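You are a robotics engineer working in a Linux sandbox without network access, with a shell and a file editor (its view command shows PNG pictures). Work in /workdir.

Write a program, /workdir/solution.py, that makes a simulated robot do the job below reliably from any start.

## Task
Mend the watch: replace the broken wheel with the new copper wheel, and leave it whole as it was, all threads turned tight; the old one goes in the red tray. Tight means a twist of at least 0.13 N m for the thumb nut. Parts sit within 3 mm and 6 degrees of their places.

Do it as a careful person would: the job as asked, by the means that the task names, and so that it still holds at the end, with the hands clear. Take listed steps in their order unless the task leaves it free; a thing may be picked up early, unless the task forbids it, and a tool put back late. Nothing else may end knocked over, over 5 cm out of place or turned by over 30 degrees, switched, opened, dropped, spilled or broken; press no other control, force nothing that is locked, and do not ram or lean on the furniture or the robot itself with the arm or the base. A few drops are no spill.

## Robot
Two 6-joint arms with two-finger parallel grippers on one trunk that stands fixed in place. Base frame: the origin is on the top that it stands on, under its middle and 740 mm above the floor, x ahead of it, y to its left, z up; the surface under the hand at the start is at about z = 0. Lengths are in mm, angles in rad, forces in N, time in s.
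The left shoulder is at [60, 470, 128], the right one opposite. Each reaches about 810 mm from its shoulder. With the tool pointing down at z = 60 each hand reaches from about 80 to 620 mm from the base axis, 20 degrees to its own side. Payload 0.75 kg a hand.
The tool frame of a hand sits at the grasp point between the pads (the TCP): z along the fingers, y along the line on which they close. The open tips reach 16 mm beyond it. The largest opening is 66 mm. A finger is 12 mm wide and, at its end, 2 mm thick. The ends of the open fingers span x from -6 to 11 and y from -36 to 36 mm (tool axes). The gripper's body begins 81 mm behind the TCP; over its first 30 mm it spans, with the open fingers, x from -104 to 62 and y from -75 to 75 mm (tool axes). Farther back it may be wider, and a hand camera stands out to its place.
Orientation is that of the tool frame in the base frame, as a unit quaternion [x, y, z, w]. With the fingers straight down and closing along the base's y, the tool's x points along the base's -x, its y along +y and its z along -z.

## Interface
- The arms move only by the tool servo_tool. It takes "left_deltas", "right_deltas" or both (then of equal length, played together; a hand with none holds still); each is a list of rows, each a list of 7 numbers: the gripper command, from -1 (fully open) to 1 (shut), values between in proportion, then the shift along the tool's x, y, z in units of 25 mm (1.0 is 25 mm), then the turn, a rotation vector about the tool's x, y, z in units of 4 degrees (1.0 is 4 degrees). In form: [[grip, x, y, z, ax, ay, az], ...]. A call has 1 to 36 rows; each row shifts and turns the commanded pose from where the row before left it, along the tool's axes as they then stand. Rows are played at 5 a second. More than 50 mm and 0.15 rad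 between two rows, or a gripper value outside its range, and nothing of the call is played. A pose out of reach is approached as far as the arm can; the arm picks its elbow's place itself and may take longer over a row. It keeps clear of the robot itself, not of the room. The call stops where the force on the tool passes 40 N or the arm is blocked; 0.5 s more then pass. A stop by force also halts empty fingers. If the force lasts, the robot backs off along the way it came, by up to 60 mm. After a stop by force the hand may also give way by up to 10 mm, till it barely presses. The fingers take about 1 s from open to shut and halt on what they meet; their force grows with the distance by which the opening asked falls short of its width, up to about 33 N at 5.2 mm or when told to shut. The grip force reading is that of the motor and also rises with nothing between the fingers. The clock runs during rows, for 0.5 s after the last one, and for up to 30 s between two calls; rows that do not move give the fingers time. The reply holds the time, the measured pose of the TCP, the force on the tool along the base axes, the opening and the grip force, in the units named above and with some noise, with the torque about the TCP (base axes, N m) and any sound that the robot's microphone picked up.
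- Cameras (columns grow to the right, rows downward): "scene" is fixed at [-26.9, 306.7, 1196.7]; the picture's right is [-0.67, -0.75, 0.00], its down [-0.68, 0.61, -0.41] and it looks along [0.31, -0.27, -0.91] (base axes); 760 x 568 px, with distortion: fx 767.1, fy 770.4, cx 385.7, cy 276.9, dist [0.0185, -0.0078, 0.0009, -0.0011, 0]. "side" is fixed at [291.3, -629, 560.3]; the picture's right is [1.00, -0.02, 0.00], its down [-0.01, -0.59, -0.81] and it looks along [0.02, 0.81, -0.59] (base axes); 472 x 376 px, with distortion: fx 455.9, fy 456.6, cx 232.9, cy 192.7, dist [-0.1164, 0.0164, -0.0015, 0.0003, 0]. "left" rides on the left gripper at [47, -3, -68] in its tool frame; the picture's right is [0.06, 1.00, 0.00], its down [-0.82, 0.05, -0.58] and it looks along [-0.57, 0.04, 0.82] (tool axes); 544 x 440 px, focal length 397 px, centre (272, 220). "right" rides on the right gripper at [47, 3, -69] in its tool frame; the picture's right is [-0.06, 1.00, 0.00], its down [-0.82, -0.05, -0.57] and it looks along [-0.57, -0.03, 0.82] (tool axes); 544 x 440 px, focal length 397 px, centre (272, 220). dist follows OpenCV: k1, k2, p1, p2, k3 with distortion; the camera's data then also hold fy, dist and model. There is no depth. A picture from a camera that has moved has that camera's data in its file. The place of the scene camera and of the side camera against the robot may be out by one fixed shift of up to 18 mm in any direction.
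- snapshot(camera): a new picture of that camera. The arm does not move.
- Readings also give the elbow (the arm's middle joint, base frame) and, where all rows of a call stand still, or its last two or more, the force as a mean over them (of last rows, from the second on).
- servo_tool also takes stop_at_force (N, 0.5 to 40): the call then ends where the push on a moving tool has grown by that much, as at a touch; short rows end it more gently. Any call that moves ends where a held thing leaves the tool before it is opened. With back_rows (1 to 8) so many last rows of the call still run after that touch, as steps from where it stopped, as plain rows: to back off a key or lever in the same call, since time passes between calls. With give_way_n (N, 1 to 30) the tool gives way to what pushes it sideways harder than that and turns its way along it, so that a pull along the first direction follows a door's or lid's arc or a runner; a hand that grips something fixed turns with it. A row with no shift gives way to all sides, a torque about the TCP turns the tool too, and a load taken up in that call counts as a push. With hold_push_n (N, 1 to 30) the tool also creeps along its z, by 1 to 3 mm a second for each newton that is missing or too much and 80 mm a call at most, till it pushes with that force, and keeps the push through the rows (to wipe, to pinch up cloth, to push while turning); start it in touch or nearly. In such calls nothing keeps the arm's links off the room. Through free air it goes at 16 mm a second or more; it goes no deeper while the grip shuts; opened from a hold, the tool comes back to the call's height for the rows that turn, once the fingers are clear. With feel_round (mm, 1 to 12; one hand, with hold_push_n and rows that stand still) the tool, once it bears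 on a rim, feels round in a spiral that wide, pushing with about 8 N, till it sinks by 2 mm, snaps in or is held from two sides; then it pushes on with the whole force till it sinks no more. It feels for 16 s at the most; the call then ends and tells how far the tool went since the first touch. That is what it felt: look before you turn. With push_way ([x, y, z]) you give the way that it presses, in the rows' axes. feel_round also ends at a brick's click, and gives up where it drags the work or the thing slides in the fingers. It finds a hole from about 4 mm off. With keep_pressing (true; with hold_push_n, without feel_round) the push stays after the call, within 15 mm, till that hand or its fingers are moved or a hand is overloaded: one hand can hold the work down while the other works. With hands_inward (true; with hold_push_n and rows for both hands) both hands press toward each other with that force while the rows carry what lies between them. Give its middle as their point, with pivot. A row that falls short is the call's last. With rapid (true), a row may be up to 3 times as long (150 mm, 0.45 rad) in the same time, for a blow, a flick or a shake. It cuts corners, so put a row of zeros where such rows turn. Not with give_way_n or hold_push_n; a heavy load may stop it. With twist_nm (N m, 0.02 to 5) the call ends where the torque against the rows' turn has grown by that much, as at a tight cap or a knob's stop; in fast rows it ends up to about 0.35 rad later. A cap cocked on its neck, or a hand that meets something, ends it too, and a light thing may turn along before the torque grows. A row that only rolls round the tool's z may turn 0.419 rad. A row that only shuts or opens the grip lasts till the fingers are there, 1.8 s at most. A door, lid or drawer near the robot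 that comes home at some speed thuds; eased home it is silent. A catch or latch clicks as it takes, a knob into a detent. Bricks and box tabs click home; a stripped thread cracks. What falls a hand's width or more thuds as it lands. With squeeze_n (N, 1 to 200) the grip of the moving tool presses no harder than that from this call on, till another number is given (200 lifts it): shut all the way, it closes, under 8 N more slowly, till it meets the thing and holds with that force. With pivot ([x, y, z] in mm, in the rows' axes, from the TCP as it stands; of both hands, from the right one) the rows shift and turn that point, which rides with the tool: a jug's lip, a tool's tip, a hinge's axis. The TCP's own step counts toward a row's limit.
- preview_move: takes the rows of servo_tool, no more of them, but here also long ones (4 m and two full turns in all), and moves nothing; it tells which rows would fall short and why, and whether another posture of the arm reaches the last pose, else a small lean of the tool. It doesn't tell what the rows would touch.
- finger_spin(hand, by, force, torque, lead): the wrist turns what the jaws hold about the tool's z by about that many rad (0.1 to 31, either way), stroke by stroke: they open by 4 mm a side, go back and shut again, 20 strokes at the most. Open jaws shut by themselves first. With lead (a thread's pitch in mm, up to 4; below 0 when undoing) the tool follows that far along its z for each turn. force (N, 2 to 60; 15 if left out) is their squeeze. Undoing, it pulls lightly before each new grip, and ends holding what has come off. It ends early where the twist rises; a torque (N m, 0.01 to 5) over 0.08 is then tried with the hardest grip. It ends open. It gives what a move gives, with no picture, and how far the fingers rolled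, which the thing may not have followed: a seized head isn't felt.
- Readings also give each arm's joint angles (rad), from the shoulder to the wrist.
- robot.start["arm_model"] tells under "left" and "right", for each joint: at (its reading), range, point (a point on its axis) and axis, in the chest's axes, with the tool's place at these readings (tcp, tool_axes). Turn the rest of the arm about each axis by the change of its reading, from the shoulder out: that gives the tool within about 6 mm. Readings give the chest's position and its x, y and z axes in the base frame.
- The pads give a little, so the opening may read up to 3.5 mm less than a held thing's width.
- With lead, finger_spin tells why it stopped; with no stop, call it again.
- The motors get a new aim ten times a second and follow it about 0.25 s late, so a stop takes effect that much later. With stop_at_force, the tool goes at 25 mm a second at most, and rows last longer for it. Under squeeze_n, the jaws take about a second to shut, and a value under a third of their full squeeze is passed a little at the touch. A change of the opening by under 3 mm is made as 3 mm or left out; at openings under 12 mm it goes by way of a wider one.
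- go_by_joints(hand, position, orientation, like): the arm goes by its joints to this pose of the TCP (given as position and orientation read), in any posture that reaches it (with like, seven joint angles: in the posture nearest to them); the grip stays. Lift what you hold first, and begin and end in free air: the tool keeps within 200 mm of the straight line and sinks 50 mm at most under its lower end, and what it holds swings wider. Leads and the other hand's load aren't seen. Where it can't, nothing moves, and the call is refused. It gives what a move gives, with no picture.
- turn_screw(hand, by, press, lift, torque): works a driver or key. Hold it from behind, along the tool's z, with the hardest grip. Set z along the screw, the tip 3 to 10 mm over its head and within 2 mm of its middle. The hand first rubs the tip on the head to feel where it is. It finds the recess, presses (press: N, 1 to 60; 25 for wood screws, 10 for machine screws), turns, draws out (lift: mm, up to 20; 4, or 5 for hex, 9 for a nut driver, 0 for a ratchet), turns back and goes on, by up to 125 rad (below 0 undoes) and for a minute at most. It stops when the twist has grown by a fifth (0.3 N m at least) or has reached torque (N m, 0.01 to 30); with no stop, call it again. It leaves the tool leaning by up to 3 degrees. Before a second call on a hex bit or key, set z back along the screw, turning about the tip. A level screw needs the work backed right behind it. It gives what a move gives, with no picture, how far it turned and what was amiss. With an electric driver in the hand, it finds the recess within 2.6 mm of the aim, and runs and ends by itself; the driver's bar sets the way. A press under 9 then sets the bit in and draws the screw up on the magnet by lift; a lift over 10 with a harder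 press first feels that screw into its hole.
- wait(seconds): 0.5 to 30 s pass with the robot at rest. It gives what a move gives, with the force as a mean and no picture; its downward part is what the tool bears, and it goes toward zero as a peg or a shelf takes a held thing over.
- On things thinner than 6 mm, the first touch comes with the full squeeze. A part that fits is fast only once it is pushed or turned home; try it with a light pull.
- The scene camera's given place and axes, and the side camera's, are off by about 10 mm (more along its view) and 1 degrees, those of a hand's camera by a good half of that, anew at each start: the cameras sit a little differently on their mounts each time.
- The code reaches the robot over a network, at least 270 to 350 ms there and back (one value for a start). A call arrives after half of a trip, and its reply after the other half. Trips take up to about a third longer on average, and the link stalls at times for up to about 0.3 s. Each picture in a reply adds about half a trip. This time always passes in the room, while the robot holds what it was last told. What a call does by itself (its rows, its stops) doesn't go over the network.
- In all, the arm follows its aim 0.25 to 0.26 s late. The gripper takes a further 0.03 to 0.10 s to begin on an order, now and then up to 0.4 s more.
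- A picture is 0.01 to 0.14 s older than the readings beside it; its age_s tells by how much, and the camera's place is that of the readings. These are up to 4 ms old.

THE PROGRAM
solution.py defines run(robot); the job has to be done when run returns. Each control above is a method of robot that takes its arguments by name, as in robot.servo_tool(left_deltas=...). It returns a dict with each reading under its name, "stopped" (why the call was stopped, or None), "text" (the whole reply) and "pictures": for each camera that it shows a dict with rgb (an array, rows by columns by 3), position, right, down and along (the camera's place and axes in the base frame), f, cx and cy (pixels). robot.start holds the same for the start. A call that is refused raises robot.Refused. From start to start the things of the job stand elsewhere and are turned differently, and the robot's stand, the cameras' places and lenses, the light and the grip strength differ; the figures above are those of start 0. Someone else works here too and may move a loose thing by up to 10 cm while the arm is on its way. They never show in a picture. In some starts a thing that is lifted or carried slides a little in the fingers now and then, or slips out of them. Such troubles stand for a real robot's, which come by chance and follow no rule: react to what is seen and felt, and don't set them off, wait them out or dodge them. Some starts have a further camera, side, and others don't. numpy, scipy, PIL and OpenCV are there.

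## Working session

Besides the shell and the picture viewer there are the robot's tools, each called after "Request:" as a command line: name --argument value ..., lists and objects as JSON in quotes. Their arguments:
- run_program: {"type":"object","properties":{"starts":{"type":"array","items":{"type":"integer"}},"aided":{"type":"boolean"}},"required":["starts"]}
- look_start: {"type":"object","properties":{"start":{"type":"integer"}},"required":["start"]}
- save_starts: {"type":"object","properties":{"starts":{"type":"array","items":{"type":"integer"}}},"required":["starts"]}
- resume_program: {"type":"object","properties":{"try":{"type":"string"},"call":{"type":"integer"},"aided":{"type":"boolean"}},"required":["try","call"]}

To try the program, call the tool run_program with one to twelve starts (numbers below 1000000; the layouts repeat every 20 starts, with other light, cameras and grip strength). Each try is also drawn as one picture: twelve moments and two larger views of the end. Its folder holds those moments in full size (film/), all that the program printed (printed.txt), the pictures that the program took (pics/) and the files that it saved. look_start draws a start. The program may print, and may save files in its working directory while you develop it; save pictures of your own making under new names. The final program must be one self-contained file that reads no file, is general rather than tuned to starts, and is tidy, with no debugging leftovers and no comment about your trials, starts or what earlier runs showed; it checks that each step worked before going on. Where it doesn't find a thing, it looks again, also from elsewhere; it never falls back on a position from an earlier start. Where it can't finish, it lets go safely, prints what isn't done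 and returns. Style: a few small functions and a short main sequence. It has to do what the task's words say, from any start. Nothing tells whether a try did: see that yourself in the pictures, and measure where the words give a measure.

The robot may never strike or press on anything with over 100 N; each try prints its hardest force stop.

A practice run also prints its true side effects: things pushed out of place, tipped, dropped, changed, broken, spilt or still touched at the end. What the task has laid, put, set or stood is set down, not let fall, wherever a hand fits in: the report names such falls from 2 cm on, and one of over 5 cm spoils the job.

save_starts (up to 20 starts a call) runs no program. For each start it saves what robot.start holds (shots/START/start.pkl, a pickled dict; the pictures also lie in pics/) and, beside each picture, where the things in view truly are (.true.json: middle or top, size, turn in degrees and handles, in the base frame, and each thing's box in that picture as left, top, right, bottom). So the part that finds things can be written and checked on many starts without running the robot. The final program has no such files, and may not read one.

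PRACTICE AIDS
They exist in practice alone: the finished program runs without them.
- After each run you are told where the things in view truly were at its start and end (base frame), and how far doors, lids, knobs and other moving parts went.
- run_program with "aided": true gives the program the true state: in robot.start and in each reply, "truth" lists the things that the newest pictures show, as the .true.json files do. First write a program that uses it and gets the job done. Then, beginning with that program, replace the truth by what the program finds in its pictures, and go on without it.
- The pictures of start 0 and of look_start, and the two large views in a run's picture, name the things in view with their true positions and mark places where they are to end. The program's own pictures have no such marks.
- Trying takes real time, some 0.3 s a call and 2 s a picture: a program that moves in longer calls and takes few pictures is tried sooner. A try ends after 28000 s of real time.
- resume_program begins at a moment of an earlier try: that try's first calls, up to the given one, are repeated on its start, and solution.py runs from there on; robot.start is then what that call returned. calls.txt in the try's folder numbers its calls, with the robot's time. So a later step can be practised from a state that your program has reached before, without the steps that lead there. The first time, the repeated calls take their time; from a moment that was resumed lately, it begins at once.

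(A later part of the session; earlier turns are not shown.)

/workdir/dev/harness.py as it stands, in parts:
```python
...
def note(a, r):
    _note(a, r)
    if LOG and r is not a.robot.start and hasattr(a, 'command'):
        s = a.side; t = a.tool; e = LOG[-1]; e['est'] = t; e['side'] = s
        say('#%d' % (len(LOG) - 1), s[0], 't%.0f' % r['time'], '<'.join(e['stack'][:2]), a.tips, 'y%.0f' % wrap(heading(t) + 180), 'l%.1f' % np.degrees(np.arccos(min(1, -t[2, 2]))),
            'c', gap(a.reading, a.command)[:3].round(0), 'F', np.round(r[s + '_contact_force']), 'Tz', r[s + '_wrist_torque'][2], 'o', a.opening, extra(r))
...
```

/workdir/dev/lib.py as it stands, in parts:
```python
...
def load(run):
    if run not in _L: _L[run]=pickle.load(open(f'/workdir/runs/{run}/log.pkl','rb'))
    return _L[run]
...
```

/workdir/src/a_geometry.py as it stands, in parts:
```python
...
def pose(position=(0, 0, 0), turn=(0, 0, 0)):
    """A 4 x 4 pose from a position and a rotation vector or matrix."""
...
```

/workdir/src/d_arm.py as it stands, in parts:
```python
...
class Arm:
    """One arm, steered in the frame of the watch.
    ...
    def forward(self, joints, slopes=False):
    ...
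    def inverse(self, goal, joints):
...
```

View /workdir/runs/016_start0/film.png

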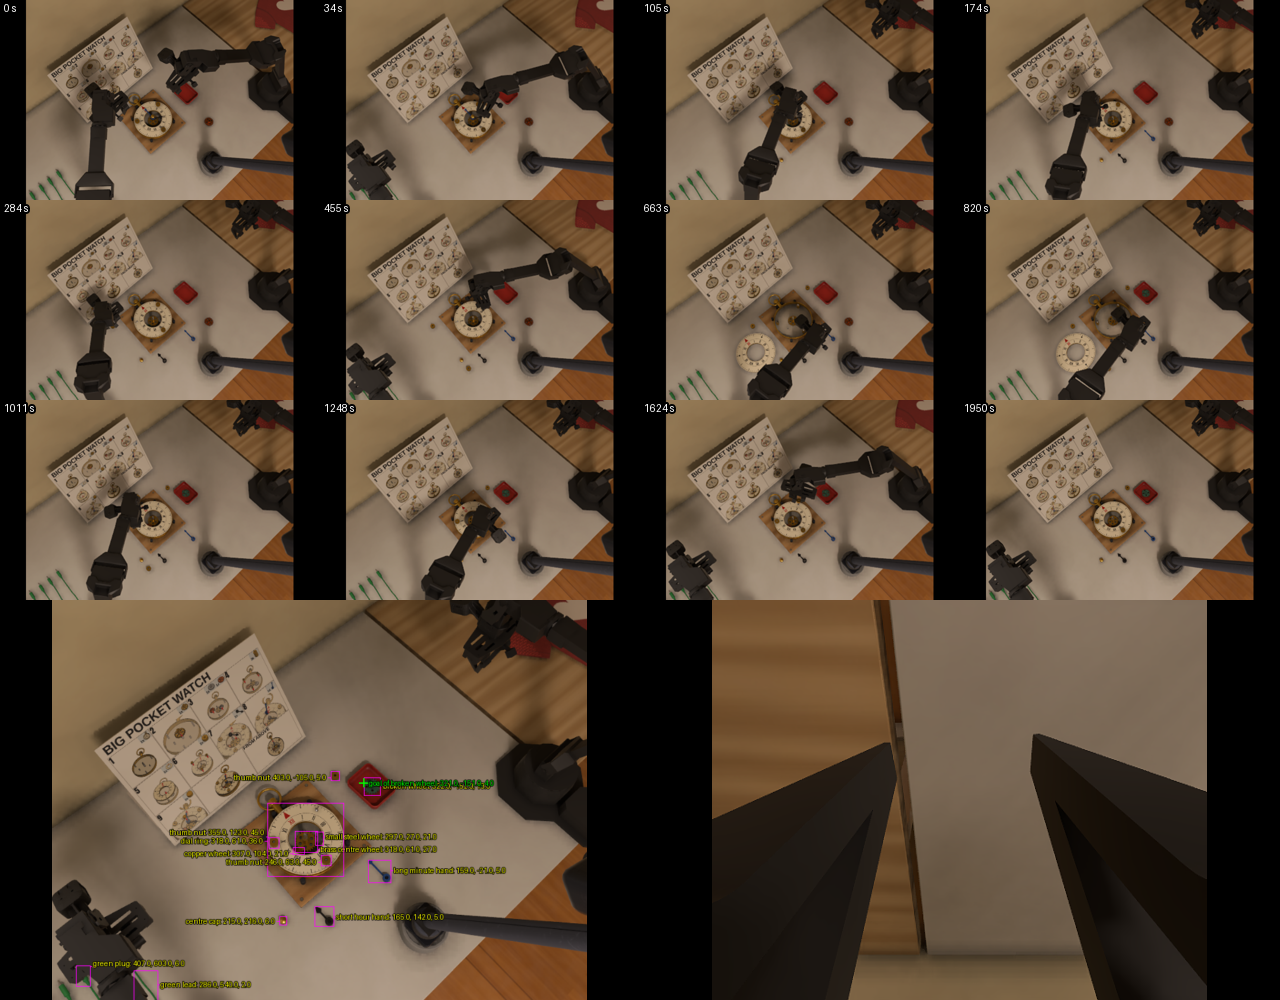

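```bash
cd /workdir; L=runs/016_start0/out.txt; awk '/> insert left/{f=1} f' $L | awk '/STEP 12/{exit} 1' | sed 's/  */ /g' | cut -c1-190 | grep -v 'go<'
```

```text
 > insert left 
 #338 l t828 glide<insert [-12.9 43. 41.7] y-71 l0.3 c [ 2. -6. 13.] F [-2. 3. -2.] Tz -0.01 o 12.1 
 #339 PIC left observe<insert<put_on
 sight True fits 1 best 0.56/186 moved [0.2 0. 0.4] [-0. -0. 0.1]
 > gauge left 
 = gauge True fits 1 best 0.93/71 held [ 2.4 0. 7.9 -0.1 -0.2 -23.2] at [-13.5 45.3 34.1] h-47.9 l0.2
 #340 l t831 glide<settle [-11.1 40. 41. ] y-71 l0.1 c [ 1. -4. 11.] F [-3. 4. -2.] Tz 0.01 o 12.1 
 #341 l t834 glide<settle [-9.6 40.3 39.7] y-71 l0.2 c [-0. -4. 12.] F [ 1. -2. -1.] Tz -0.04 o 12.1 
 #342 l t837 glide<settle [-10.8 39. 40.3] y-71 l0.2 c [ 0. -3. 11.] F [ 0. 1. -1.] Tz -0.06 o 12.1 
 #343 l t840 glide<settle [-11.5 40.5 38.2] y-71 l0.2 c [ 1. -4. 13.] F [-2. 3. -2.] Tz -0.03 o 12.1 
 #344 l t843 glide<settle [-10. 40.5 40. ] y-71 l0.2 c [-0. -4. 12.] F [ 4. -6. 0.] Tz 0.01 o 12.1 
 #345 l t845 glide<settle [-10.9 41.3 39. ] y-71 l0.4 c [ 1. -5. 13.] F [ 1. -1. -2.] Tz -0.03 o 12.1 
 > lower left 17.0
 #346 l t848 glide<lower [-10.6 40.4 30.8] y-71 l0.1 c [ 0. -5. 12.] F [-2. 3. -3.] Tz -0.03 o 12.1 
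 #347 l t852 glide<lower [-10.3 40. 19.9] y-71 l0.1 c [ 0. -4. 8.] F [ 2. -2. 4.] Tz -0.01 o 12.1 
 = lower True 
 > release left
 #348 l t853 release<put_on [-10.3 39.9 19.9] y-71 l0.1 c [ 1. -4. 12.] F [ 3. -4. -0.] Tz -0.04 o 12.1 
 #349 l t854 set_fingers<release [-10.3 40. 20. ] y-71 l0.1 c [ 1. -5. 12.] F [ 2. -4. -0.] Tz -0.04 o 27.1 
 #350 l t858 glide<release [-9.9 39.9 42.4] y-70 l0.1 c [-0. -4. 12.] F [ 3. -4. 0.] Tz -0.01 o 27.1 
 > check left copper wheel 
 #351 PIC left check<put_on<attempt
 sight True fits 1 best 0.66/279 moved [0. 0. 0.] [ 0. -0. 0.]
 = check fits 2 best 0.66/279 [-11.1 42.4 12.1] h-47.8 l0.0 TRUE [-11. 42. 12.] h-137 tilt0
=== STEP 10 put_on dial at call 352 cpu 8
> put_on dial
 > rehearse left dial
 #354 PIC left rehearse<put_on<attempt
 sight True fits 1 best 0.70/103 moved [-0.4 -0.2 0.4] [-0.1 -0. -0.1]
 #356 PIC left rehearse<put_on<attempt
 sight True fits 1 best 0.70/95 moved [-0.2 0.2 0.1] [ 0. -0. -0.2]
 = rehearse -0.2696738731601962
 > take dial left
 > locate dial left
 #360 PIC left observe<close_in<locate
 find dial True fits 1 best 1.00/272 [ -0.1 219.4 1.8] h0.2 l0.0 TRUE [ 0. 218. 0.] h1 tilt0
 #364 PIC left observe<close_in<locate
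 find dial True fits 1 best 0.99/193 [ 0.4 219.5 1.1] h0.2 l0.2 TRUE [ 0. 218. 0.] h1 tilt0
 > grasp left dial
 #365 l t880 glide<settle [ -1.2 283.7 10.8] y0 l0.1 c [ 8. -5. 10.] F [ 1. 1. -2.] Tz 0.04 o 66.0 
 #366 l t883 glide<settle [ -2.6 282.8 10.6] y0 l0.2 c [10. -4. 11.] F [ 2. -1. -2.] Tz 0.03 o 66.0 
 #367 l t886 glide<settle [ 1.7 283.1 3.6] y1 l0.2 c [ 6. -4. 9.] F [ 6. -3. -2.] Tz 0.02 o 66.0 
 #368 l t889 glide<settle [ 1.5 283.6 2.5] y0 l0.1 c [ 7. -5. 10.] F [ 0. 1. -2.] Tz 0.01 o 66.0 
 #369 l t891 set_fingers<grasp [ 1.2 282.5 2.8] y0 l0.0 c [ 7. -4. 10.] F [-1. 0. 0.] Tz 0.03 o 44.5 
 #370 l t894 glide<lift [ 0.9 281.7 16. ] y0 l0.8 c [ 6. -3. 5.] F [ 0. -0. 2.] Tz -0.02 o 44.5 
 #371 PIC left put_on<attempt<attempt
 > gauge left 
 = gauge True fits 1 best 0.96/136 held [ 2.9 -62.2 2.1 -0.1 -0.1 1.4] at [ -1.9 219.5 14.2] h-1.3 l0.9
 > insert left 
 #375 l t904 glide<insert [ 0.5 62.9 53.2] y2 l0.6 c [ 3. -5. 16.] F [ 2. -5. -2.] Tz 0.05 o 44.5 
 #376 PIC left observe<insert<put_on
 sight False fits 1 best 0.39/118 moved [0. 0. 0.] [0. 0. 0.]
 > gauge left 
 = gauge True fits 1 best 0.96/135 held [ 2.9 -62.2 2. -0. -0.3 1.4] at [-0.5 0.6 50.8] h0.4 l0.5
 #377 l t908 glide<settle [ 2.3 63.7 53.8] y1 l0.3 c [ 1. -6. 14.] F [-1. 2. -1.] Tz -0.04 o 44.5 
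 #378 l t911 glide<settle [ 1.3 60.9 58.9] y1 l0.4 c [ 2. -3. 10.] F [ 0. -1. -0.] Tz 0.04 o 44.5 
 #379 l t914 glide<settle [ 2.1 63.4 52.1] y1 l0.5 c [ 1. -5. 15.] F [ 2. -2. -4.] Tz -0.05 o 44.5 
 #380 l t916 glide<settle [ 2. 61.4 57.8] y2 l0.5 c [ 1. -4. 11.] F [ 2. -2. 0.] Tz -0.03 o 44.5 
 #381 l t919 glide<settle [-0.3 64.3 54. ] y1 l0.6 c [ 3. -6. 14.] F [-3. 4. -2.] Tz -0.04 o 44.5 
 #382 l t922 glide<settle [ 1.6 63. 52.9] y2 l0.5 c [ 1. -6. 15.] F [ 0. 0. -3.] Tz -0.05 o 44.5 
 > lower left 18.0
 #383 l t925 glide<lower [ 2.1 61.5 50.4] y2 l0.2 c [ 1. -4. 9.] F [ 0. -2. 6.] Tz 0.04 o 44.5 
 = lower False 
 #384 l t928 glide<insert [ 2.3 62.2 55.6] y1 l0.3 c [ 1. -5. 15.] F [ 4. -6. 0.] Tz 0.02 o 44.5 
 #385 l t931 glide<insert [ 1.7 63.1 55.8] y2 l0.4 c [ 1. -6. 14.] F [ 2. -4. -0.] Tz -0.01 o 44.5 
 #386 PIC left observe<insert<put_on
 sight False fits 1 best 0.38/115 moved [0. 0. 0.] [0. 0. 0.]
 > gauge left 
 = gauge True fits 1 best 0.96/135 held [ 2.8 -62.3 1.3 0.4 -0.2 1.3] at [ 0.5 0.8 54.3] h0.2 l0.3
 #387 l t935 glide<settle [ 1.6 61.9 54.7] y1 l0.6 c [ 1. -5. 14.] F [ 1. -1. -2.] Tz 0.0 o 44.5 
 #388 l t938 glide<settle [ 1.3 62.4 54.4] y2 l0.6 c [ 1. -5. 14.] F [ 1. -0. -3.] Tz -0.03 o 44.5 
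 #389 l t940 glide<settle [ 0.8 63. 53.9] y1 l0.7 c [ 2. -6. 15.] F [-1. 1. -4.] Tz -0.06 o 44.5 
 #390 l t943 glide<settle [ 1.8 62.5 55.8] y2 l0.4 c [ 1. -5. 13.] F [-0. 0. -0.] Tz -0.02 o 44.5 
 #391 l t946 glide<settle [ 0.8 62.4 54.5] y1 l0.6 c [ 2. -5. 14.] F [ 0. 1. -2.] Tz -0.05 o 44.5 
 #392 l t949 glide<settle [ 1.7 62. 55.1] y1 l0.3 c [ 1. -5. 13.] F [ 4. -5. 0.] Tz 0.07 o 44.5 
 > lower left 18.0
 #393 l t952 glide<lower [ 1.8 61.7 49.2] y1 l0.3 c [ 1. -5. 10.] F [-1. 1. 2.] Tz -0.08 o 44.5 
 #394 l t956 glide<lower [ 1.9 61.7 33.6] y1 l0.5 c [ 1. -5. 10.] F [-2. 2. 2.] Tz -0.08 o 44.5 
 = lower True 
 > release left
 #395 l t957 release<put_on [ 1.9 61.7 33.7] y1 l0.4 c [ 2. -6. 14.] F [ 0. -0. -1.] Tz 0.01 o 44.5 
 #396 l t959 set_fingers<release [ 2.1 61.7 33.8] y1 l0.4 c [ 2. -6. 13.] F [-0. -1. -0.] Tz -0.01 o 66.0 
 #397 l t962 glide<release [ 2.4 61.2 55.4] y1 l0.5 c [ 1. -4. 14.] F [-2. 3. -3.] Tz -0.04 o 66.0 
 > check left dial 
 #398 PIC left check<put_on<attempt
 = check fits 1 best 0.98/191 [ 0. -0.6 32.1] h-0.4 l0.2 TRUE [ 1. -1. 32.] h0 tilt0
=== STEP 11 put_on thumb nut at call 399 cpu 9
> put_on thumb nut
 > take thumb nut left
 > locate thumb nut left
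 #402 PIC left observe<close_in<locate
 find thumb nut True fits 1 best 0.88/88 [106.4 155.9 1.8] h-119.4 l0.2 TRUE [107. 157. 0.] h79 tilt0
 #405 PIC left observe<close_in<locate
 find thumb nut True fits 1 best 0.88/88 [107. 156. 1.4] h-119.4 l0.2 TRUE [107. 157. 0.] h79 tilt0
 > grasp left thumb nut
 #406 l t975 glide<settle [109.1 159.6 16.5] y0 l0.2 c [ 4. -8. 13.] F [-1. 0. -0.] Tz -0.02 o 35.0 
 #407 l t978 glide<settle [108.7 159.3 14.1] y0 l0.1 c [ 5. -9. 15.] F [-1. 0. -3.] Tz -0.06 o 35.0 
 #408 l t981 glide<settle [109.6 157.2 3.3] y1 l0.3 c [ 4. -8. 15.] F [ 0. 0. -3.] Tz -0.06 o 35.0 
 #409 l t984 glide<settle [109.8 156.1 7.7] y1 l0.3 c [ 4. -7. 11.] F [-4. 2. -1.] Tz -0.03 o 35.0 
 #410 l t985 set_fingers<grasp [109.9 156. 7.7] y1 l0.3 c [ 4. -7. 11.] F [ 4. -3. 0.] Tz -0.02 o 19.4 
 #411 l t988 glide<lift [110.3 156.5 16.8] y0 l0.5 c [ 3. -7. 13.] F [ 7. -5. -1.] Tz 0.05 o 19.4 
 #412 PIC left put_on<attempt<attempt
 > gauge left 
 = gauge True fits 1 best 0.80/60 held [ 3.1 0.2 6.7 0. 0.1 120.1] at [107.3 156.6 10. ] h-119.7 l0.4
 > insert left 
 #416 l t998 glide<insert [37.9 63.6 63.2] y60 l0.2 c [ 1. -5. 12.] F [ 1. -1. -1.] Tz -0.01 o 19.4 
 #417 PIC left observe<insert<put_on
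 sight True fits 1 best 0.80/97 moved [-0.7 1. -0.6] [0.1 0. 0.3]
 > gauge left 
 = gauge True fits 1 best 0.79/59 held [ 3. 0.2 6.8 0. 0. 120.1] at [35.5 62.1 55.8] h-59.8 l0.1
 #418 l t1002 glide<settle [37.7 64.9 59.1] y60 l0.2 c [ 1. -6. 14.] F [-1. 1. -2.] Tz -0.01 o 19.4 
 > lower left 4.0
 #419 l t1005 glide<lower [37.8 64.8 52.6] y60 l0.1 c [ 1. -6. 10.] F [ 2. -1. 9.] Tz -0.02 o 19.4 
 = lower True 
 > release left
 #420 l t1006 release<put_on [37.8 64.8 52.6] y60 l0.1 c [ 1. -6. 13.] F [ 3. -3. -1.] Tz 0.02 o 19.4 
 #421 l t1008 set_fingers<release [37.6 64.5 52.7] y60 l0.2 c [ 1. -6. 13.] F [ 2. -3. -0.] Tz -0.03 o 33.4 
 #422 l t1011 glide<release [38. 64.7 76. ] y60 l0.2 c [-0. -6. 12.] F [-1. 2. -1.] Tz 0.02 o 33.4 
 > check left thumb nut 
 #423 PIC left check<put_on<attempt
 sight True fits 1 best 0.82/108 moved [-1.5 -0. 0.1] [-0. -0. 0.6]
 = check fits 2 best 0.82/108 [35.2 62.4 45.9] h-60.0 l0.2 TRUE [37. 62. 46.] h138 tilt0
```

```bash
cd /workdir; L=runs/016_start0/out.txt; awk '/STEP 12/{f=1} f' $L | awk '/STEP 13/{exit} 1' | sed 's/  */ /g' | cut -c1-230 | grep -v 'go<'
```

```text
=== STEP 12 tighten thumb nut at call 424 cpu 9
> tighten thumb nut
 > locate thumb nut
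 #426 PIC left observe<close_in<locate
 sight True fits 1 best 0.92/173 moved [ 0.1 -0.1 -0.3] [0. 0. 0.1]
 find thumb nut True fits 1 best 0.94/94 [35.2 62.4 45.9] h-60.0 l0.2 TRUE [37. 62. 46.] h138 tilt0
 #429 PIC left observe<close_in<locate
 sight True fits 1 best 0.84/122 moved [ 0.1 0.2 -0. ] [ 0. -0. 0.]
 find thumb nut True fits 1 best 0.86/86 [35.3 62.4 45.8] h-60.0 l0.1 TRUE [37. 62. 46.] h138 tilt0
 > grasp left thumb nut
 #430 l t1022 glide<settle [36.4 64.7 60.7] y60 l0.1 c [ 1. -6. 12.] F [-2. 4. -1.] Tz 0.03 o 33.4 
 #431 l t1025 glide<settle [35.2 64.1 48.3] y60 l0.1 c [ 2. -6. 13.] F [ 1. -2. -1.] Tz 0.02 o 33.4 
 #432 l t1028 glide<settle [36.4 65.1 48.6] y60 l0.1 c [ 1. -7. 13.] F [ 2. -2. -0.] Tz -0.01 o 33.4 
 #433 l t1030 set_fingers<grasp [36.7 65.3 48.7] y60 l0.0 c [ 1. -7. 13.] F [ 0. -0. -0.] Tz 0.03 o 19.5 
 #434 l t1032 roll<regrip [36.7 64.9 48.8] y122 l0.2 c [ 1. -7. 13.] F [ 1. 0. -2.] Tz 0.0 o 33.5 
 #435 l t1033 regrip<stroke [35.9 64.7 48.8] y122 l0.1 c [ 1. -8. 13.] F [-3. 4. -2.] Tz -0.04 o 33.5 
 #436 l t1038 roll<stroke [34.6 63.4 48.7] y145 l0.1 c [ 2. -7. 12.] F [-2. 2. 0.] Tz -0.01 o 20.0 
 #437 l t1043 roll<regrip [35.3 62.6 49. ] y122 l0.2 c [ 1. -6. 12.] F [-3. 4. -1.] Tz -0.04 o 33.0 
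 #438 l t1044 regrip<stroke [35.3 62.7 49.1] y122 l0.2 c [ 2. -6. 11.] F [-2. 2. -0.] Tz 0.02 o 33.0 
 #439 l t1050 roll<stroke [36.2 62.1 48.4] y145 l0.4 c [ 1. -6. 11.] F [-0. -0. -0.] Tz 0.02 o 19.9 
 #440 l t1054 roll<regrip [36.4 62.4 48.4] y122 l0.4 c [ 1. -6. 11.] F [-0. 0. 0.] Tz -0.01 o 32.9 
 #441 l t1055 regrip<stroke [36.4 62.4 48.3] y122 l0.4 c [ 0. -6. 10.] F [ 0. -1. 2.] Tz -0.02 o 32.9 
 #442 l t1062 roll<stroke [36.9 62.3 47.5] y145 l0.4 c [-0. -6. 10.] F [-5. 6. 1.] Tz 0.04 o 19.9 
 #443 l t1067 roll<regrip [36.5 62.4 47.1] y122 l0.4 c [ 0. -6. 10.] F [-1. 0. 1.] Tz -0.04 o 32.9 
 #444 l t1068 regrip<stroke [35.9 62. 47. ] y122 l0.4 c [ 1. -6. 9.] F [-1. 0. 1.] Tz -0.08 o 32.9 
 #445 l t1075 roll<stroke [36.5 62.4 45.4] y145 l0.4 c [ 0. -6. 10.] F [2. 2. 1.] Tz -0.02 o 19.9 
 #446 l t1080 roll<regrip [36.6 61.8 45.2] y122 l0.6 c [ 0. -6. 10.] F [ 1. -2. 1.] Tz 0.02 o 32.9 
 #447 l t1081 regrip<stroke [36.1 62.3 44. ] y122 l0.5 c [ 0. -6. 11.] F [ 4. -4. 1.] Tz 0.02 o 32.9 
 #448 l t1087 roll<stroke [35.8 63. 43.3] y145 l0.4 c [ 0. -7. 11.] F [-1. 1. 0.] Tz 0.0 o 19.9 
 #449 l t1091 roll<regrip [35.9 63.1 43.3] y122 l0.4 c [ 0. -7. 11.] F [ 2. -2. 2.] Tz 0.04 o 32.9 
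 #450 l t1092 regrip<stroke [35.9 63.1 43.3] y122 l0.4 c [ 0. -7. 12.] F [ 1. -2. -0.] Tz 0.0 o 32.9 
 #451 l t1098 roll<stroke [36.2 62.9 42.9] y145 l0.5 c [ 0. -7. 11.] F [1. 0. 1.] Tz 0.01 o 19.9 
 #452 l t1102 roll<regrip [35.8 63.1 42.9] y122 l0.4 c [ 0. -7. 11.] F [-3. 5. -1.] Tz -0.01 o 32.9 
 #453 l t1104 regrip<stroke [35.8 62.9 43. ] y123 l0.4 c [ 1. -7. 11.] F [-3. 5. -1.] Tz 0.01 o 32.9 
 #454 l t1110 roll<stroke [45.5 59.7 45.9] y155 l2.1 c [-9. -4. 7.] F [-1. 2. 0.] Tz -0.05 o 0.0 stopped in row 17 (left hand): the held thing left the tool; the commanded pose is now the measured one
 !! TROUBLE the fingers missed the thumb nut
> let_go
 #455 l t1112 set_fingers<let_go [45.9 60. 45.9] y156 l2.1 c [-0. -0. -0.] F [-2. 3. -0.] Tz 0.0 o 33.0 
 #456 l t1115 glide<let_go [46.3 54.7 76.3] y155 l3.2 c [ 1. -1. 3.] F [-3. 1. -2.] Tz -0.03 o 33.0 
 #458 l t1118 anchor<rise [44.8 49.3 95. ] y153 l3.3 c [ 1. -3. 10.] F [-3. 4. -3.] Tz 0.0 o 33.0 
> tighten thumb nut
 > locate thumb nut
 #462 PIC left observe<close_in<locate
 sight True fits 1 best 0.85/140 moved [ 2.3 -0.9 0.1] [-0. -0. -0.6]
 find thumb nut True fits 1 best 0.85/85 [35.1 62.4 40.2] h0.0 l0.3 TRUE [36. 62. 40.] h77 tilt0
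 > grasp left thumb nut
 #463 l t1133 glide<settle [35.3 61.1 57. ] y59 l0.2 c [ 3. -3. 8.] F [-2. 2. -1.] Tz -0.03 o 33.0 
 #464 l t1136 glide<settle [37.8 61.2 57.3] y59 l0.3 c [ 1. -2. 7.] F [ 1. -0. -1.] Tz -0.03 o 33.0 
 #465 l t1139 glide<settle [37.1 63. 44.2] y60 l0.0 c [ 1. -3. 9.] F [-2. 3. -2.] Tz 0.02 o 33.0 
 #466 l t1142 glide<settle [35.9 64.3 42. ] y60 l0.2 c [ 3. -4. 10.] F [-3. 4. -2.] Tz 0.03 o 33.0 
 #467 l t1143 set_fingers<grasp [36.1 63.9 42.4] y60 l0.2 c [ 2. -4. 10.] F [-2. 3. 0.] Tz 0.0 o 19.4 
 #468 l t1145 roll<regrip [36. 63.7 42.5] y121 l0.2 c [ 2. -4. 10.] F [-4. 5. -1.] Tz -0.03 o 33.4 
 #469 l t1146 regrip<stroke [36.2 63.3 42.8] y121 l0.2 c [ 2. -4. 10.] F [-4. 6. -2.] Tz -0.06 o 33.4 
 #470 l t1149 roll<stroke [37.4 59.1 44.2] y116 l0.8 c [ 1. -0. 8.] F [-1. 1. -0.] Tz 0.06 o 20.0 stopped in row 4 (left hand): the torque grew by the amount asked; the commanded pose is now the measured one
 #471 l t1150 tighten<attempt [37.3 59.3 44.4] y116 l0.8 c [ 2. -5. 10.] F [-0. -1. -5.] Tz 0.0 o 19.9 
 #472 l t1153 roll<regrip [36. 59.9 45.7] y-48 l0.4 c [ 3. -5. 8.] F [-1. 0. -4.] Tz -0.04 o 32.8 
 #473 l t1154 regrip<tighten [36.5 59. 45.9] y-48 l0.6 c [ 2. -3. 6.] F [ 4. -4. -1.] Tz 0.02 o 32.8 
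 #474 l t1155 set_fingers<tighten [38. 59.8 46.1] y-48 l0.8 c [ 1. -3. 6.] F [ 5. -8. -0.] Tz 0.04 o 19.7 
 #475 l t1162 roll<tighten [37.1 59.3 46.4] y-72 l0.8 c [ 2. -3. 6.] F [-2. 3. -2.] Tz -0.19 o 19.4 stopped in row 18 (left hand): the torque grew by the amount asked; the commanded pose is now the measured one
 > release left
 #476 l t1163 release<tighten [37.1 59.2 46.5] y-72 l0.8 c [ 2. -4. 10.] F [-1. 1. -7.] Tz -0.09 o 19.4 
 #477 l t1164 set_fingers<release [37.7 58.8 47.3] y-72 l1.0 c [ 1. -4. 9.] F [ 0. 0. -5.] Tz -0.07 o 33.4 
 #478 l t1168 glide<release [40.7 54.6 75.7] y-71 l1.9 c [-2. 0. 4.] F [ 6. -7. 1.] Tz 0.01 o 33.4 
 > check left thumb nut 
 #479 l t1169 anchor<rise [40.7 54.1 75.4] y-71 l2.0 c [ 1. -3. 9.] F [ 0. 2. -0.] Tz 0.0 o 33.4 
 #480 PIC left check<tighten<attempt
 sight True fits 1 best 0.94/253 moved [-1.1 0.5 0.1] [-0. 0.1 0.7]
 = check fits 2 best 0.94/253 [35.6 62.4 39.5] h-24.0 l0.1 TRUE [36. 63. 40.] h64 tilt0
```

```bash
cd /workdir; L=runs/016_start0/out.txt; awk '/STEP 14/{f=1} f' $L | awk '/STEP 15/{exit} 1' | sed 's/  */ /g' | cut -c1-200 | grep -v 'go<\|regrip\|settle\|PIC' | sed 's/; the commanded pose is now the measured one//'; awk '/STEP 15/{f=1} f' $L | grep -v '^ *#' | sed 's/  */ /g' | cut -c1-160 | head -30
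```

```text
=== STEP 14 tighten thumb nut at call 509 cpu 10
> tighten thumb nut
 > locate thumb nut
 sight True fits 1 best 0.93/166 moved [-0.1 -0.2 -0.3] [ 0. 0. -0.]
 find thumb nut True fits 1 best 0.86/86 [-71.3 -0.6 46.6] h75.0 l0.4 TRUE [-72. 0. 46.] h-89 tilt0
 sight True fits 1 best 0.88/127 moved [0.2 0.4 0.2] [-0. 0. 0.]
 find thumb nut True fits 1 best 0.87/87 [-71.2 -0.6 46.7] h75.0 l0.5 TRUE [-72. 0. 46.] h-89 tilt0
 > grasp left thumb nut
 #518 l t1248 set_fingers<grasp [-73.6 -0.7 50.2] y180 l0.0 c [ 1. -3. 9.] F [ 1. -2. 0.] Tz 0.06 o 19.8 
 #521 l t1261 roll<stroke [-72.6 -0.1 49. ] y128 l0.1 c [ 2. -4. 9.] F [ 0. -1. 2.] Tz 0.04 o 19.9 
 #524 l t1274 roll<stroke [-71.2 -1.2 48.6] y128 l0.4 c [ 1. -2. 8.] F [ 1. -0. -1.] Tz -0.02 o 19.9 
 #527 l t1287 roll<stroke [-71.4 -1.3 47.2] y128 l0.5 c [ 1. -1. 7.] F [ 3. -7. 1.] Tz 0.07 o 19.9 
 #530 l t1300 roll<stroke [-71.9 -0.4 46.2] y128 l0.3 c [ 2. -2. 7.] F [-0. 0. 0.] Tz 0.01 o 19.9 
 #533 l t1312 roll<stroke [-72.2 -0.3 45.5] y127 l0.3 c [ 2. -2. 7.] F [ 1. -4. 5.] Tz 0.03 o 19.9 
 #536 l t1326 roll<stroke [-72.2 -0.1 44.3] y128 l0.3 c [ 2. -2. 7.] F [ 2. -2. 2.] Tz 0.08 o 20.0 
 #539 l t1340 roll<stroke [-72. -0.2 43.9] y128 l0.3 c [ 2. -2. 6.] F [-1. 2. 2.] Tz 0.14 o 20.2 
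 #542 l t1350 roll<stroke [-82.8 -1.9 43.3] y-2 l0.7 c [12. -1. 6.] F [0. 1. 2.] Tz -0.01 o 8.7 stopped in row 7 (left hand): the held thing left the tool
 !! TROUBLE the fingers missed the thumb nut
> let_go
 #543 l t1351 set_fingers<let_go [-83. -2.1 43.4] y-2 l0.8 c [ 0. 0. -0.] F [-1. 4. 0.] Tz -0.02 o 32.6 
 #544 l t1355 glide<let_go [-81.8 -5.6 68.5] y-2 l1.0 c [0. 0. 4.] F [ 4. -10. -1.] Tz -0.02 o 32.6 
 #546 l t1358 anchor<rise [-82.6 -3.9 91.2] y-2 l0.9 c [ 0. -2. 8.] F [ 0. -0. 0.] Tz 0.0 o 32.6 
> tighten thumb nut
 > locate thumb nut
 sight True fits 1 best 0.90/116 moved [-0.7 2.2 -0. ] [ 0. 0. -0.8]
 find thumb nut True fits 1 best 0.78/78 [-71.4 -0.6 40.2] h0.0 l0.1 TRUE [-72. -0. 40.] h-96 tilt0
 > grasp left thumb nut
 #553 l t1376 set_fingers<grasp [-74. 0.8 41.7] y180 l0.2 c [ 0. -3. 10.] F [ 1. -2. -0.] Tz 0.03 o 19.7 
 #556 l t1384 roll<stroke [-72.4 2.1 42.3] y92 l0.4 c [ 0. -5. 9.] F [ 0. 2. -0.] Tz -0.07 o 20.3 stopped in row 5 (left hand): the torque grew by the amount asked; the commanded pose is now the measu
 #557 l t1386 tighten<attempt [-72.4 2.1 42.3] y92 l0.4 c [ 1. -3. 9.] F [ 0. 1. -7.] Tz -0.06 o 20.1 
 #560 l t1391 set_fingers<tighten [-72.3 1.2 43.9] y-64 l0.2 c [ 1. -3. 7.] F [ 2. -5. 0.] Tz -0.02 o 19.8 
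 #561 l t1400 roll<tighten [-71.6 2.1 44.5] y-94 l0.3 c [ 0. -4. 6.] F [-0. -0. 0.] Tz -0.03 o 19.4 stopped in row 22 (left hand): the torque grew by the amount asked; the commanded pose is now the me
 > release left
 #562 l t1401 release<tighten [-71.7 2.1 44.4] y-94 l0.3 c [ 1. -3. 9.] F [ 0. -3. -5.] Tz -0.03 o 19.4 
 #563 l t1402 set_fingers<release [-71.6 2.1 44.7] y-94 l0.3 c [ 1. -3. 8.] F [ 2. -3. -4.] Tz -0.05 o 33.4 
 #564 l t1406 glide<release [-71.2 1.7 70.2] y-93 l0.1 c [ 0. -2. 5.] F [ 3. -7. -1.] Tz 0.01 o 33.4 
 > check left thumb nut 
 #565 l t1407 anchor<rise [-71.3 1.8 70.3] y-93 l0.1 c [ 1. -2. 8.] F [ 0. -2. 1.] Tz 0.0 o 33.4 
 sight True fits 1 best 0.64/76 moved [-0. -1.8 0.8] [-0.1 -0.1 -0.1]
 !! TROUBLE the thumb nut does not sit in its place
> let_go
 #567 l t1409 set_fingers<let_go [-71.4 0. 71. ] y-93 l0.1 c [ 1. -2. 8.] F [ 0. -1. 1.] Tz -0.02 o 47.4 
 #568 l t1412 glide<let_go [-73. 2. 86.2] y-93 l0.9 c [ 2. -3. 13.] F [-2. 4. -4.] Tz -0.03 o 47.4 
> tighten thumb nut
 > locate thumb nut
 sight True fits 1 best 0.93/162 moved [ 0.5 -2.1 -0.5] [0. 0. 1.7]
 find thumb nut True fits 1 best 0.86/86 [-71.5 -0.5 39.9] h-30.1 l0.3 TRUE [-72. 0. 40.] h-106 tilt0
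 sight True fits 1 best 0.85/122 moved [-0.3 -0.1 -0.1] [-0. 0. 0.1]
 find thumb nut True fits 1 best 0.84/84 [-71.3 -0.6 40.4] h-30.1 l0.2 TRUE [-72. 0. 40.] h-106 tilt0
 > grasp left thumb nut
 #577 l t1431 set_fingers<grasp [-75. -0.3 43.1] y180 l0.2 c [ 2. -3. 9.] F [-2. 6. 0.] Tz -0.02 o 19.4 
 #580 l t1444 roll<stroke [-69.6 -2.4 44.8] y132 l0.8 c [-1. -1. 8.] F [ 1. -1. -2.] Tz 0.02 o 20.0 stopped in row 17 (left hand): the torque grew by the amount asked; the commanded pose is now the me
 #581 l t1445 tighten<attempt [-69.5 -2.5 44.7] y132 l0.8 c [ 1. -3. 9.] F [ 2. -2. -6.] Tz 0.02 o 19.8 
 #584 l t1451 set_fingers<tighten [-70.1 -2.9 45.9] y-62 l1.2 c [-0. -0. 6.] F [ 5. -10. 0.] Tz -0.02 o 19.3 
 #585 l t1453 roll<tighten [-70.2 -2.9 46. ] y-64 l1.2 c [-0. -0. 6.] F [ 0. 1. -0.] Tz -0.19 o 19.4 stopped in row 6 (left hand): the torque grew by the amount asked; the commanded pose is now the me
 > release left
 #586 l t1454 release<tighten [-70.2 -2.8 46. ] y-64 l1.2 c [ 1. -3. 9.] F [ 1. -3. -9.] Tz -0.13 o 19.4 
 #587 l t1456 set_fingers<release [-70.3 -2.6 46.9] y-63 l1.2 c [ 1. -3. 8.] F [ 1. -3. -4.] Tz 0.0 o 33.4 
 #588 l t1459 glide<release [-69.4 -4. 74.2] y-62 l1.9 c [ 0. -1. 4.] F [ 1. 1. -2.] Tz -0.03 o 33.4 
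 > check left thumb nut 
 #589 l t1460 anchor<rise [-69.4 -4. 74.3] y-62 l1.9 c [ 1. -2. 8.] F [ 1. -2. 1.] Tz 0.0 o 33.4 
 sight True fits 1 best 0.95/209 moved [ 0.2 -0.5 0.1] [ 0. -0. 0.2]
 = check fits 2 best 0.95/209 [-71.8 -0.1 41.1] h-2.0 l0.1 TRUE [-71. 0.1 40. ] h-107 tilt0
=== STEP 15 put_on thumb nut at call 591 cpu 11
> put_on thumb nut
 > take thumb nut right
 > locate thumb nut right
 find thumb nut True fits 1 best 0.93/93 [ 91.8 -156.9 1.2] h131.6 l0.3 TRUE [ 88.9 -165.2 0. ] h-71 tilt0
 find thumb nut True fits 1 best 0.89/89 [ 91.8 -155.9 1. ] h131.6 l0.5 TRUE [ 88.9 -165.2 0. ] h-71 tilt0
 > grasp right thumb nut
 > gauge right 
 = gauge True fits 1 best 0.75/55 held [ 2.7 -0.1 1.9 0.1 -1.1 -129.1] at [ 92.9 -156.9 12. ] h131.7 l1.1
 > insert right 
 sight False fits 1 best 0.11/12 moved [0. 0. 0.] [0. 0. 0.]
 > gauge right 
 = gauge True fits 1 best 0.70/52 held [ 2.7 -0.1 1.8 0.1 -1.1 -129.1] at [ 37.8 -63.1 54.5] h69.0 l0.0
 > lower right 4.0
 = lower False 
 sight False fits 1 best 0.19/22 moved [0. 0. 0.] [0. 0. 0.]
 > gauge right 
 = gauge True fits 1 best 0.65/48 held [ 2.8 -0.1 1.8 0.1 -1. -129.1] at [ 35.1 -62.4 54.7] h69.0 l0.2
 > lower right 4.0
 = lower False 
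 sight False fits 1 best 0.11/12 moved [0. 0. 0.] [0. 0. 0.]
 > gauge right 
 = gauge True fits 1 best 0.70/51 held [ 2.7 -0. 1.9 0.1 -1. -129.1] at [ 37.4 -62.6 54.6] h68.8 l0.2
 > lower right 4.0
 = lower False 
 !! TROUBLE the thumb nut does not go on
> let_go
 > set_down right [ 92. -156. 0.]
 > gauge right 
 = gauge True fits 1 best 0.67/50 held [ 2.7 -0.1 3.4 0.2 -1.1 -129.1] at [ 93.9 -153.3 32.4] h132.1 l2.0
```

```bash
cd /workdir; cat > dev/ctl.py <<'EOF'
from lib import *
def commands(run):
    d=load(run)
    class R: start=d['start']
    arms={s:Arm(R,s) for s in ('left','right')}
    out=[]
    for i,e in enumerate(d['log']):
        if e['name']=='go_by_joints':
            a=arms[e['kw']['hand']]; a.command=pose(e['kw']['position'],Rotation.from_quat(e['kw']['orientation']).as_matrix()); a.note(e['r'])
        elif e['name']=='servo_tool':
            side='left' if 'left_deltas' in e['kw'] else 'right'; a=arms[side]
            first=a.joints.copy(); q=a.inverse(a.command,first); Q=[q]
            for r in e['kw'][side+'_deltas']:
                a.command=a.command@pose(np.array(r[1:4])*25,np.radians(np.array(r[4:7])*4)); q=a.inverse(a.command,q); Q.append(q)
            a.note(e['r'])
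            out.append(dict(i=i,side=side,stack=e['stack'],first=first,Q=np.array(Q),last=a.joints.copy(),opening=a.opening,r=e['r'],J=a.forward(first,True)[1]))
            if e['r']['stopped']: a.command=a.forward(a.joints)
    return out
if __name__=='__main__':
    C=commands(sys.argv[1])
    G=[c for c in C if c['stack'][0]=='glide' and c['stack'][1] in('settle',) and c['side']=='left']
    print(len(G))
    for j in range(6):
        s=np.array([np.sign(np.round(c['Q'][-2][j]-c['Q'][-1][j],4)) for c in G])
        moved=np.array([c['last'][j]-c['first'][j] for c in G])*1e3
        lag=np.array([c['last'][j]-c['Q'][-2][j] for c in G])*1e3
        print('joint',j,'unled n',(s==0).sum(),'moved sd %.2f'%moved[s==0].std())
        for d in (1,-1):
            row=[]
            for lo,hi in ((-99,0.3),(0.3,1.5),(1.5,4),(4,8),(8,16),(16,999)):
                m=(s==d)&(moved*d>lo)&(moved*d<=hi)
                row.append('%5.1f±%.1f(%2d)'%(lag[m].mean(),lag[m].std(),m.sum()) if m.any() else ' '*13)
            print('   dir',d,*row)
EOF
cd dev; python3 ctl.py 016_start0
```

```text
77
joint 0 unled n 10 moved sd 0.85
   dir 1  -8.6±2.3( 6)  -4.7±1.3( 5)  -6.8±3.1(13)  -6.5±2.8( 6)  -3.4±2.2( 3)              
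   dir -1   5.5±2.1( 5)   2.6±1.9( 5)   1.3±3.2(12)   0.9±3.3(11)   1.5±0.0( 1)              
joint 1 unled n 4 moved sd 0.67
   dir 1  -1.7±1.5( 2)  -0.0±0.0( 1)   4.2±3.7( 7)   5.3±4.9( 6)   6.4±3.5(12)   4.0±4.7(22)
   dir -1  24.0±2.5( 2)  27.2±4.3(12)  32.4±2.1( 5)  27.3±0.0( 1)  21.6±4.8( 3)              
joint 2 unled n 4 moved sd 0.19
   dir 1   5.3±0.0( 1)   1.7±3.0( 4)   8.2±9.0( 7)   4.4±5.8( 6)   5.2±6.8(12)   6.6±8.6(22)
   dir -1  31.1±5.1( 3)  28.5±1.9( 4)  28.1±7.9( 2)  21.0±5.1( 9)  16.0±4.4( 3)              
joint 3 unled n 30 moved sd 1.65
   dir 1  -4.4±0.6( 7)  -3.8±0.7( 4)  -2.9±1.0( 9)  -0.8±0.5( 3)                            
   dir -1   3.7±1.1( 5)                 0.6±0.9(14)   0.5±0.6( 5)                            
joint 4 unled n 8 moved sd 1.38
   dir 1 -14.2±5.9( 3) -14.4±6.8( 2) -11.7±5.6( 6)  -8.2±4.9( 7)  -1.8±0.0( 1)              
   dir -1  -8.2±1.3( 4)  -8.9±0.0( 1)  -9.2±2.1( 4)  -3.9±6.4( 7)  -1.0±7.0( 2)  -1.1±7.1(32)
joint 5 unled n 24 moved sd 3.65
   dir 1  -1.5±10.1( 3)  -7.0±0.1( 2)  -1.9±6.4( 3)  -9.5±3.3( 7)   4.5±9.0(10)              
   dir -1  20.6±12.8( 4)  26.9±0.0( 1)  30.2±7.5( 3)  19.0±11.2(10)  24.4±5.9( 9)  -1.7±0.0( 1)
```

```bash
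cd /workdir/dev; cat > t1.py <<'EOF'
from ctl import *
np.set_printoptions(precision=1,formatter={'float':lambda x:'%5.1f'%x})
C=commands('016_start0')
for c in C:
    if (338<=c['i']<=347 or 375<=c['i']<=394) and c['stack'][0]=='glide':
        lead=(c['Q'][-2]-c['Q'][-1])*1e3
        print(c['i'],c['stack'][1][:3],'lead',lead[:5],'moved',((c['last']-c['first'])*1e3)[:5],'lag',((c['last']-c['Q'][-2])*1e3)[:5],'F',c['r']['left_contact_force'])
print(C[-1]['J'][:3]/1000)
print([c['J'][:3]/1000 for c in C if c['i']==340][0].round(2).tolist())
EOF
python3 t1.py
```

```text
338 ins lead [  0.0   9.8  13.9   1.0  -7.7] moved [  0.1  19.4  33.4   3.9 -37.1] lag [ -3.7   3.1  10.8   0.0  -3.6] F [-1.8, 2.7, -2.0]
340 set lead [  4.6  12.3 -10.9  -1.0   6.2] moved [  1.8  11.4 -14.7  -2.4   2.8] lag [ -7.7   5.1  22.2   1.5 -12.0] F [-2.9, 4.0, -1.6]
341 set lead [ -4.4  13.1  -0.0  -0.0  -5.9] moved [ -3.7   2.5   0.5   1.4  -4.2] lag [ -2.2   6.0  11.8   2.0  -3.7] F [1.0, -2.2, -0.8]
342 set lead [  3.7  13.2 -11.1  -1.1   5.2] moved [  4.8   2.1  -5.5  -2.4   5.7] lag [ -6.2   7.9  17.4   0.7  -9.9] F [0.5, 0.8, -0.8]
343 set lead [ -3.2 -12.9   9.9   0.0  -4.5] moved [ -0.7  -1.7  10.6   0.6  -8.4] lag [  0.5  32.6   5.8   0.0  -7.9] F [-2.2, 2.7, -1.7]
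344 set lead [ -3.5   0.0  -8.4   0.0   3.1] moved [ -3.1   0.1  -6.9   0.6   6.8] lag [ -2.0  19.8  18.8   0.6 -10.1] F [4.1, -5.8, 0.0]
345 set lead [  3.1   0.0   8.2  -0.0  -2.8] moved [  0.1  -0.7   4.9   1.4  -2.0] lag [ -8.8  19.1   6.8   2.0  -5.9] F [1.0, -0.8, -1.7]
346 low lead [  3.5  12.8   7.2  -1.0  -2.6] moved [  2.2  11.8  10.6  -4.0 -25.8] lag [ -7.4   5.5   7.1  -1.0  -7.2] F [-2.5, 2.9, -2.7]
347 low lead [ -3.5  12.8   7.2   1.0  -2.6] moved [  0.4  16.1  13.7  -1.1 -32.4] lag [  0.0  -0.8   2.3  -4.1   1.3] F [1.6, -2.2, 4.2]
375 ins lead [  6.2  17.9   9.7  -0.0  -3.3] moved [  7.2  26.5  27.2  -0.8 -34.1] lag [ -7.1   6.0  10.7  -1.3  -8.9] F [2.5, -5.0, -2.2]
377 set lead [ -5.9 -15.7   9.7   1.6  -3.9] moved [ -4.1  -3.6   3.5  -0.7  -6.2] lag [  1.8  34.4  12.9  -5.1 -11.1] F [-1.3, 2.1, -1.3]
378 set lead [  5.3 -16.0  -9.2   2.1   3.6] moved [  5.0  -7.8  -6.0   1.3   3.9] lag [ -5.1  27.3  26.4  -5.0 -14.9] F [0.3, -1.4, -0.2]
379 set lead [ -4.7  14.4   8.2  -0.0  -2.9] moved [ -6.1  12.1   5.2   2.5  -4.5] lag [ -0.6   7.3  13.2  -0.7 -12.2] F [2.2, -2.3, -4.0]
380 set lead [  3.8 -13.0  -7.9  -2.4   2.5] moved [  1.9 -10.0  -4.6   2.4   2.8] lag [ -8.0  26.1  25.1   4.2 -15.1] F [2.0, -2.3, 0.5]
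381 set lead [  4.2  11.9   7.1  -3.4  -2.2] moved [  2.7   2.6   9.6  -5.5   1.5] lag [ -6.2   2.6  18.9   0.6  -8.6] F [-2.9, 4.1, -2.2]
382 set lead [ -4.0  12.4  -5.5   3.0  -2.9] moved [ -3.0   6.2  -5.9   2.8  -3.2] lag [ -0.8   7.9  27.2  -3.3 -10.4] F [0.2, 0.2, -3.1]
383 low lead [  3.5  11.3   5.6  -2.6  -2.8] moved [  2.3   3.8   3.1  -2.4 -12.9] lag [ -6.3   1.9   5.5   0.2   2.2] F [0.5, -2.3, 6.0]
384 ins lead [ -0.0 -11.3  -5.6   2.6   2.8] moved [ -1.6  -6.4  -8.7   0.5  17.8] lag [ -4.5  32.5  25.1  -4.6 -17.0] F [4.2, -5.7, 0.4]
385 ins lead [  3.5 -11.3   5.6  -0.0   2.8] moved [ -0.2  -1.1   1.0  -0.2   3.9] lag [ -8.1  31.4  14.8  -2.1 -13.2] F [2.1, -3.7, -0.1]
387 set lead [  3.8  12.1  -5.9  -2.6   0.0] moved [  4.1   6.3  -5.9  -4.9   2.9] lag [ -7.3   8.3  23.3   1.4  -9.6] F [1.3, -1.1, -1.9]
388 set lead [ -0.0 -11.4   5.0   0.0  -2.1] moved [ -0.3  -1.0   2.7   0.4  -1.6] lag [ -3.8  31.3  14.3  -0.9  -9.1] F [1.1, -0.5, -2.7]
389 set lead [ -0.0 -11.8   5.2  -0.0  -2.4] moved [  0.4  -0.4   2.5  -0.6  -0.1] lag [ -3.4  31.7  16.4  -1.5  -8.6] F [-0.9, 1.2, -3.6]
390 set lead [  0.0 -12.1  -4.8  -0.0  -2.7] moved [ -0.6  -3.6  -1.4  -1.0  -0.8] lag [ -4.0  28.6  25.3  -2.5  -8.9] F [-0.3, 0.0, -0.2]
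391 set lead [  3.8  11.4   0.0   2.6   0.0] moved [  1.7   3.0   0.2   0.3   1.0] lag [ -6.1   7.5  20.8  -4.8 -10.5] F [0.2, 1.3, -1.9]
392 set lead [ -3.5 -11.3   0.0   0.0  -2.7] moved [ -1.4  -1.4  -0.1   0.8  -3.7] lag [  0.1  29.0  20.7  -1.7 -11.5] F [3.8, -4.9, 0.2]
393 low lead [  0.0  11.1   4.8  -0.0  -2.1] moved [ -0.5   8.3   8.3   1.4 -17.0] lag [ -3.9   2.8  10.3  -0.3  -4.1] F [-1.3, 0.6, 2.0]
394 low lead [  3.4  11.1   4.8  -2.9  -2.1] moved [  2.2  22.6  20.6  -5.4 -41.8] lag [ -5.1   2.7   8.7  -2.8  -0.9] F [-2.0, 2.4, 2.1]
[[  0.4  -0.0  -0.2   0.1  -0.1   0.0]
 [ -0.3  -0.0  -0.2  -0.1  -0.1   0.0]
 [  0.0  -0.5  -0.3  -0.0   0.0  -0.0]]
[[-0.37, -0.04, -0.18, -0.16, -0.1, 0.0], [-0.25, 0.06, 0.27, -0.09, 0.17, 0.0], [-0.0, -0.44, -0.27, -0.01, 0.0, 0.0]]
```

```bash
cd /workdir; python3 dev/sheet.py runs/016_start0 | tr ' ' '\n' | awk -F'[:<]' '{printf "%s:%s ", $1, $3}' | cut -c1-1500; python3 dev/sheet.py runs/016_start0 43,61,339,376,417,566 3 0.9
```

```text
4:prepare 5:prepare 6:find_watch 7:prepare 8:guesses 9:guesses 11:prepare 13:prepare 15:prepare 18:prepare 20:prepare 22:prepare 25:close_in 35:park 43:close_in 52:park 61:close_in 70:park 79:close_in 110:park 119:close_in 149:park 159:close_in 191:park 199:close_in 203:close_in 206:guesses 209:close_in 213:close_in 219:park 229:close_in 239:park 249:close_in 253:close_in 262:park 272:close_in 275:close_in 285:discard 295:put_on 297:put_on 302:close_in 305:close_in 314:park 324:close_in 327:close_in 334:attempt 339:insert 351:put_on 354:put_on 356:put_on 360:close_in 364:close_in 371:attempt 376:insert 386:insert 398:put_on 402:close_in 405:close_in 412:attempt 417:insert 423:put_on 426:close_in 429:close_in 462:close_in 480:tighten 484:close_in 487:close_in 493:attempt 498:insert 508:put_on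 511:close_in 514:close_in 549:close_in 566:tighten 570:close_in 573:close_in 590:tighten 595:close_in 598:close_in 605:attempt 610:insert 617:insert 627:insert 639:park 649:close_in 653:close_in 659:attempt 664:insert 674:insert 682:insert 690:park 699:close_in 703:close_in 708:attempt 713:insert 719:insert 729:insert 738:park 747:close_in 751:close_in 757:attempt 762:insert 770:insert 780:insert 792:park 
```

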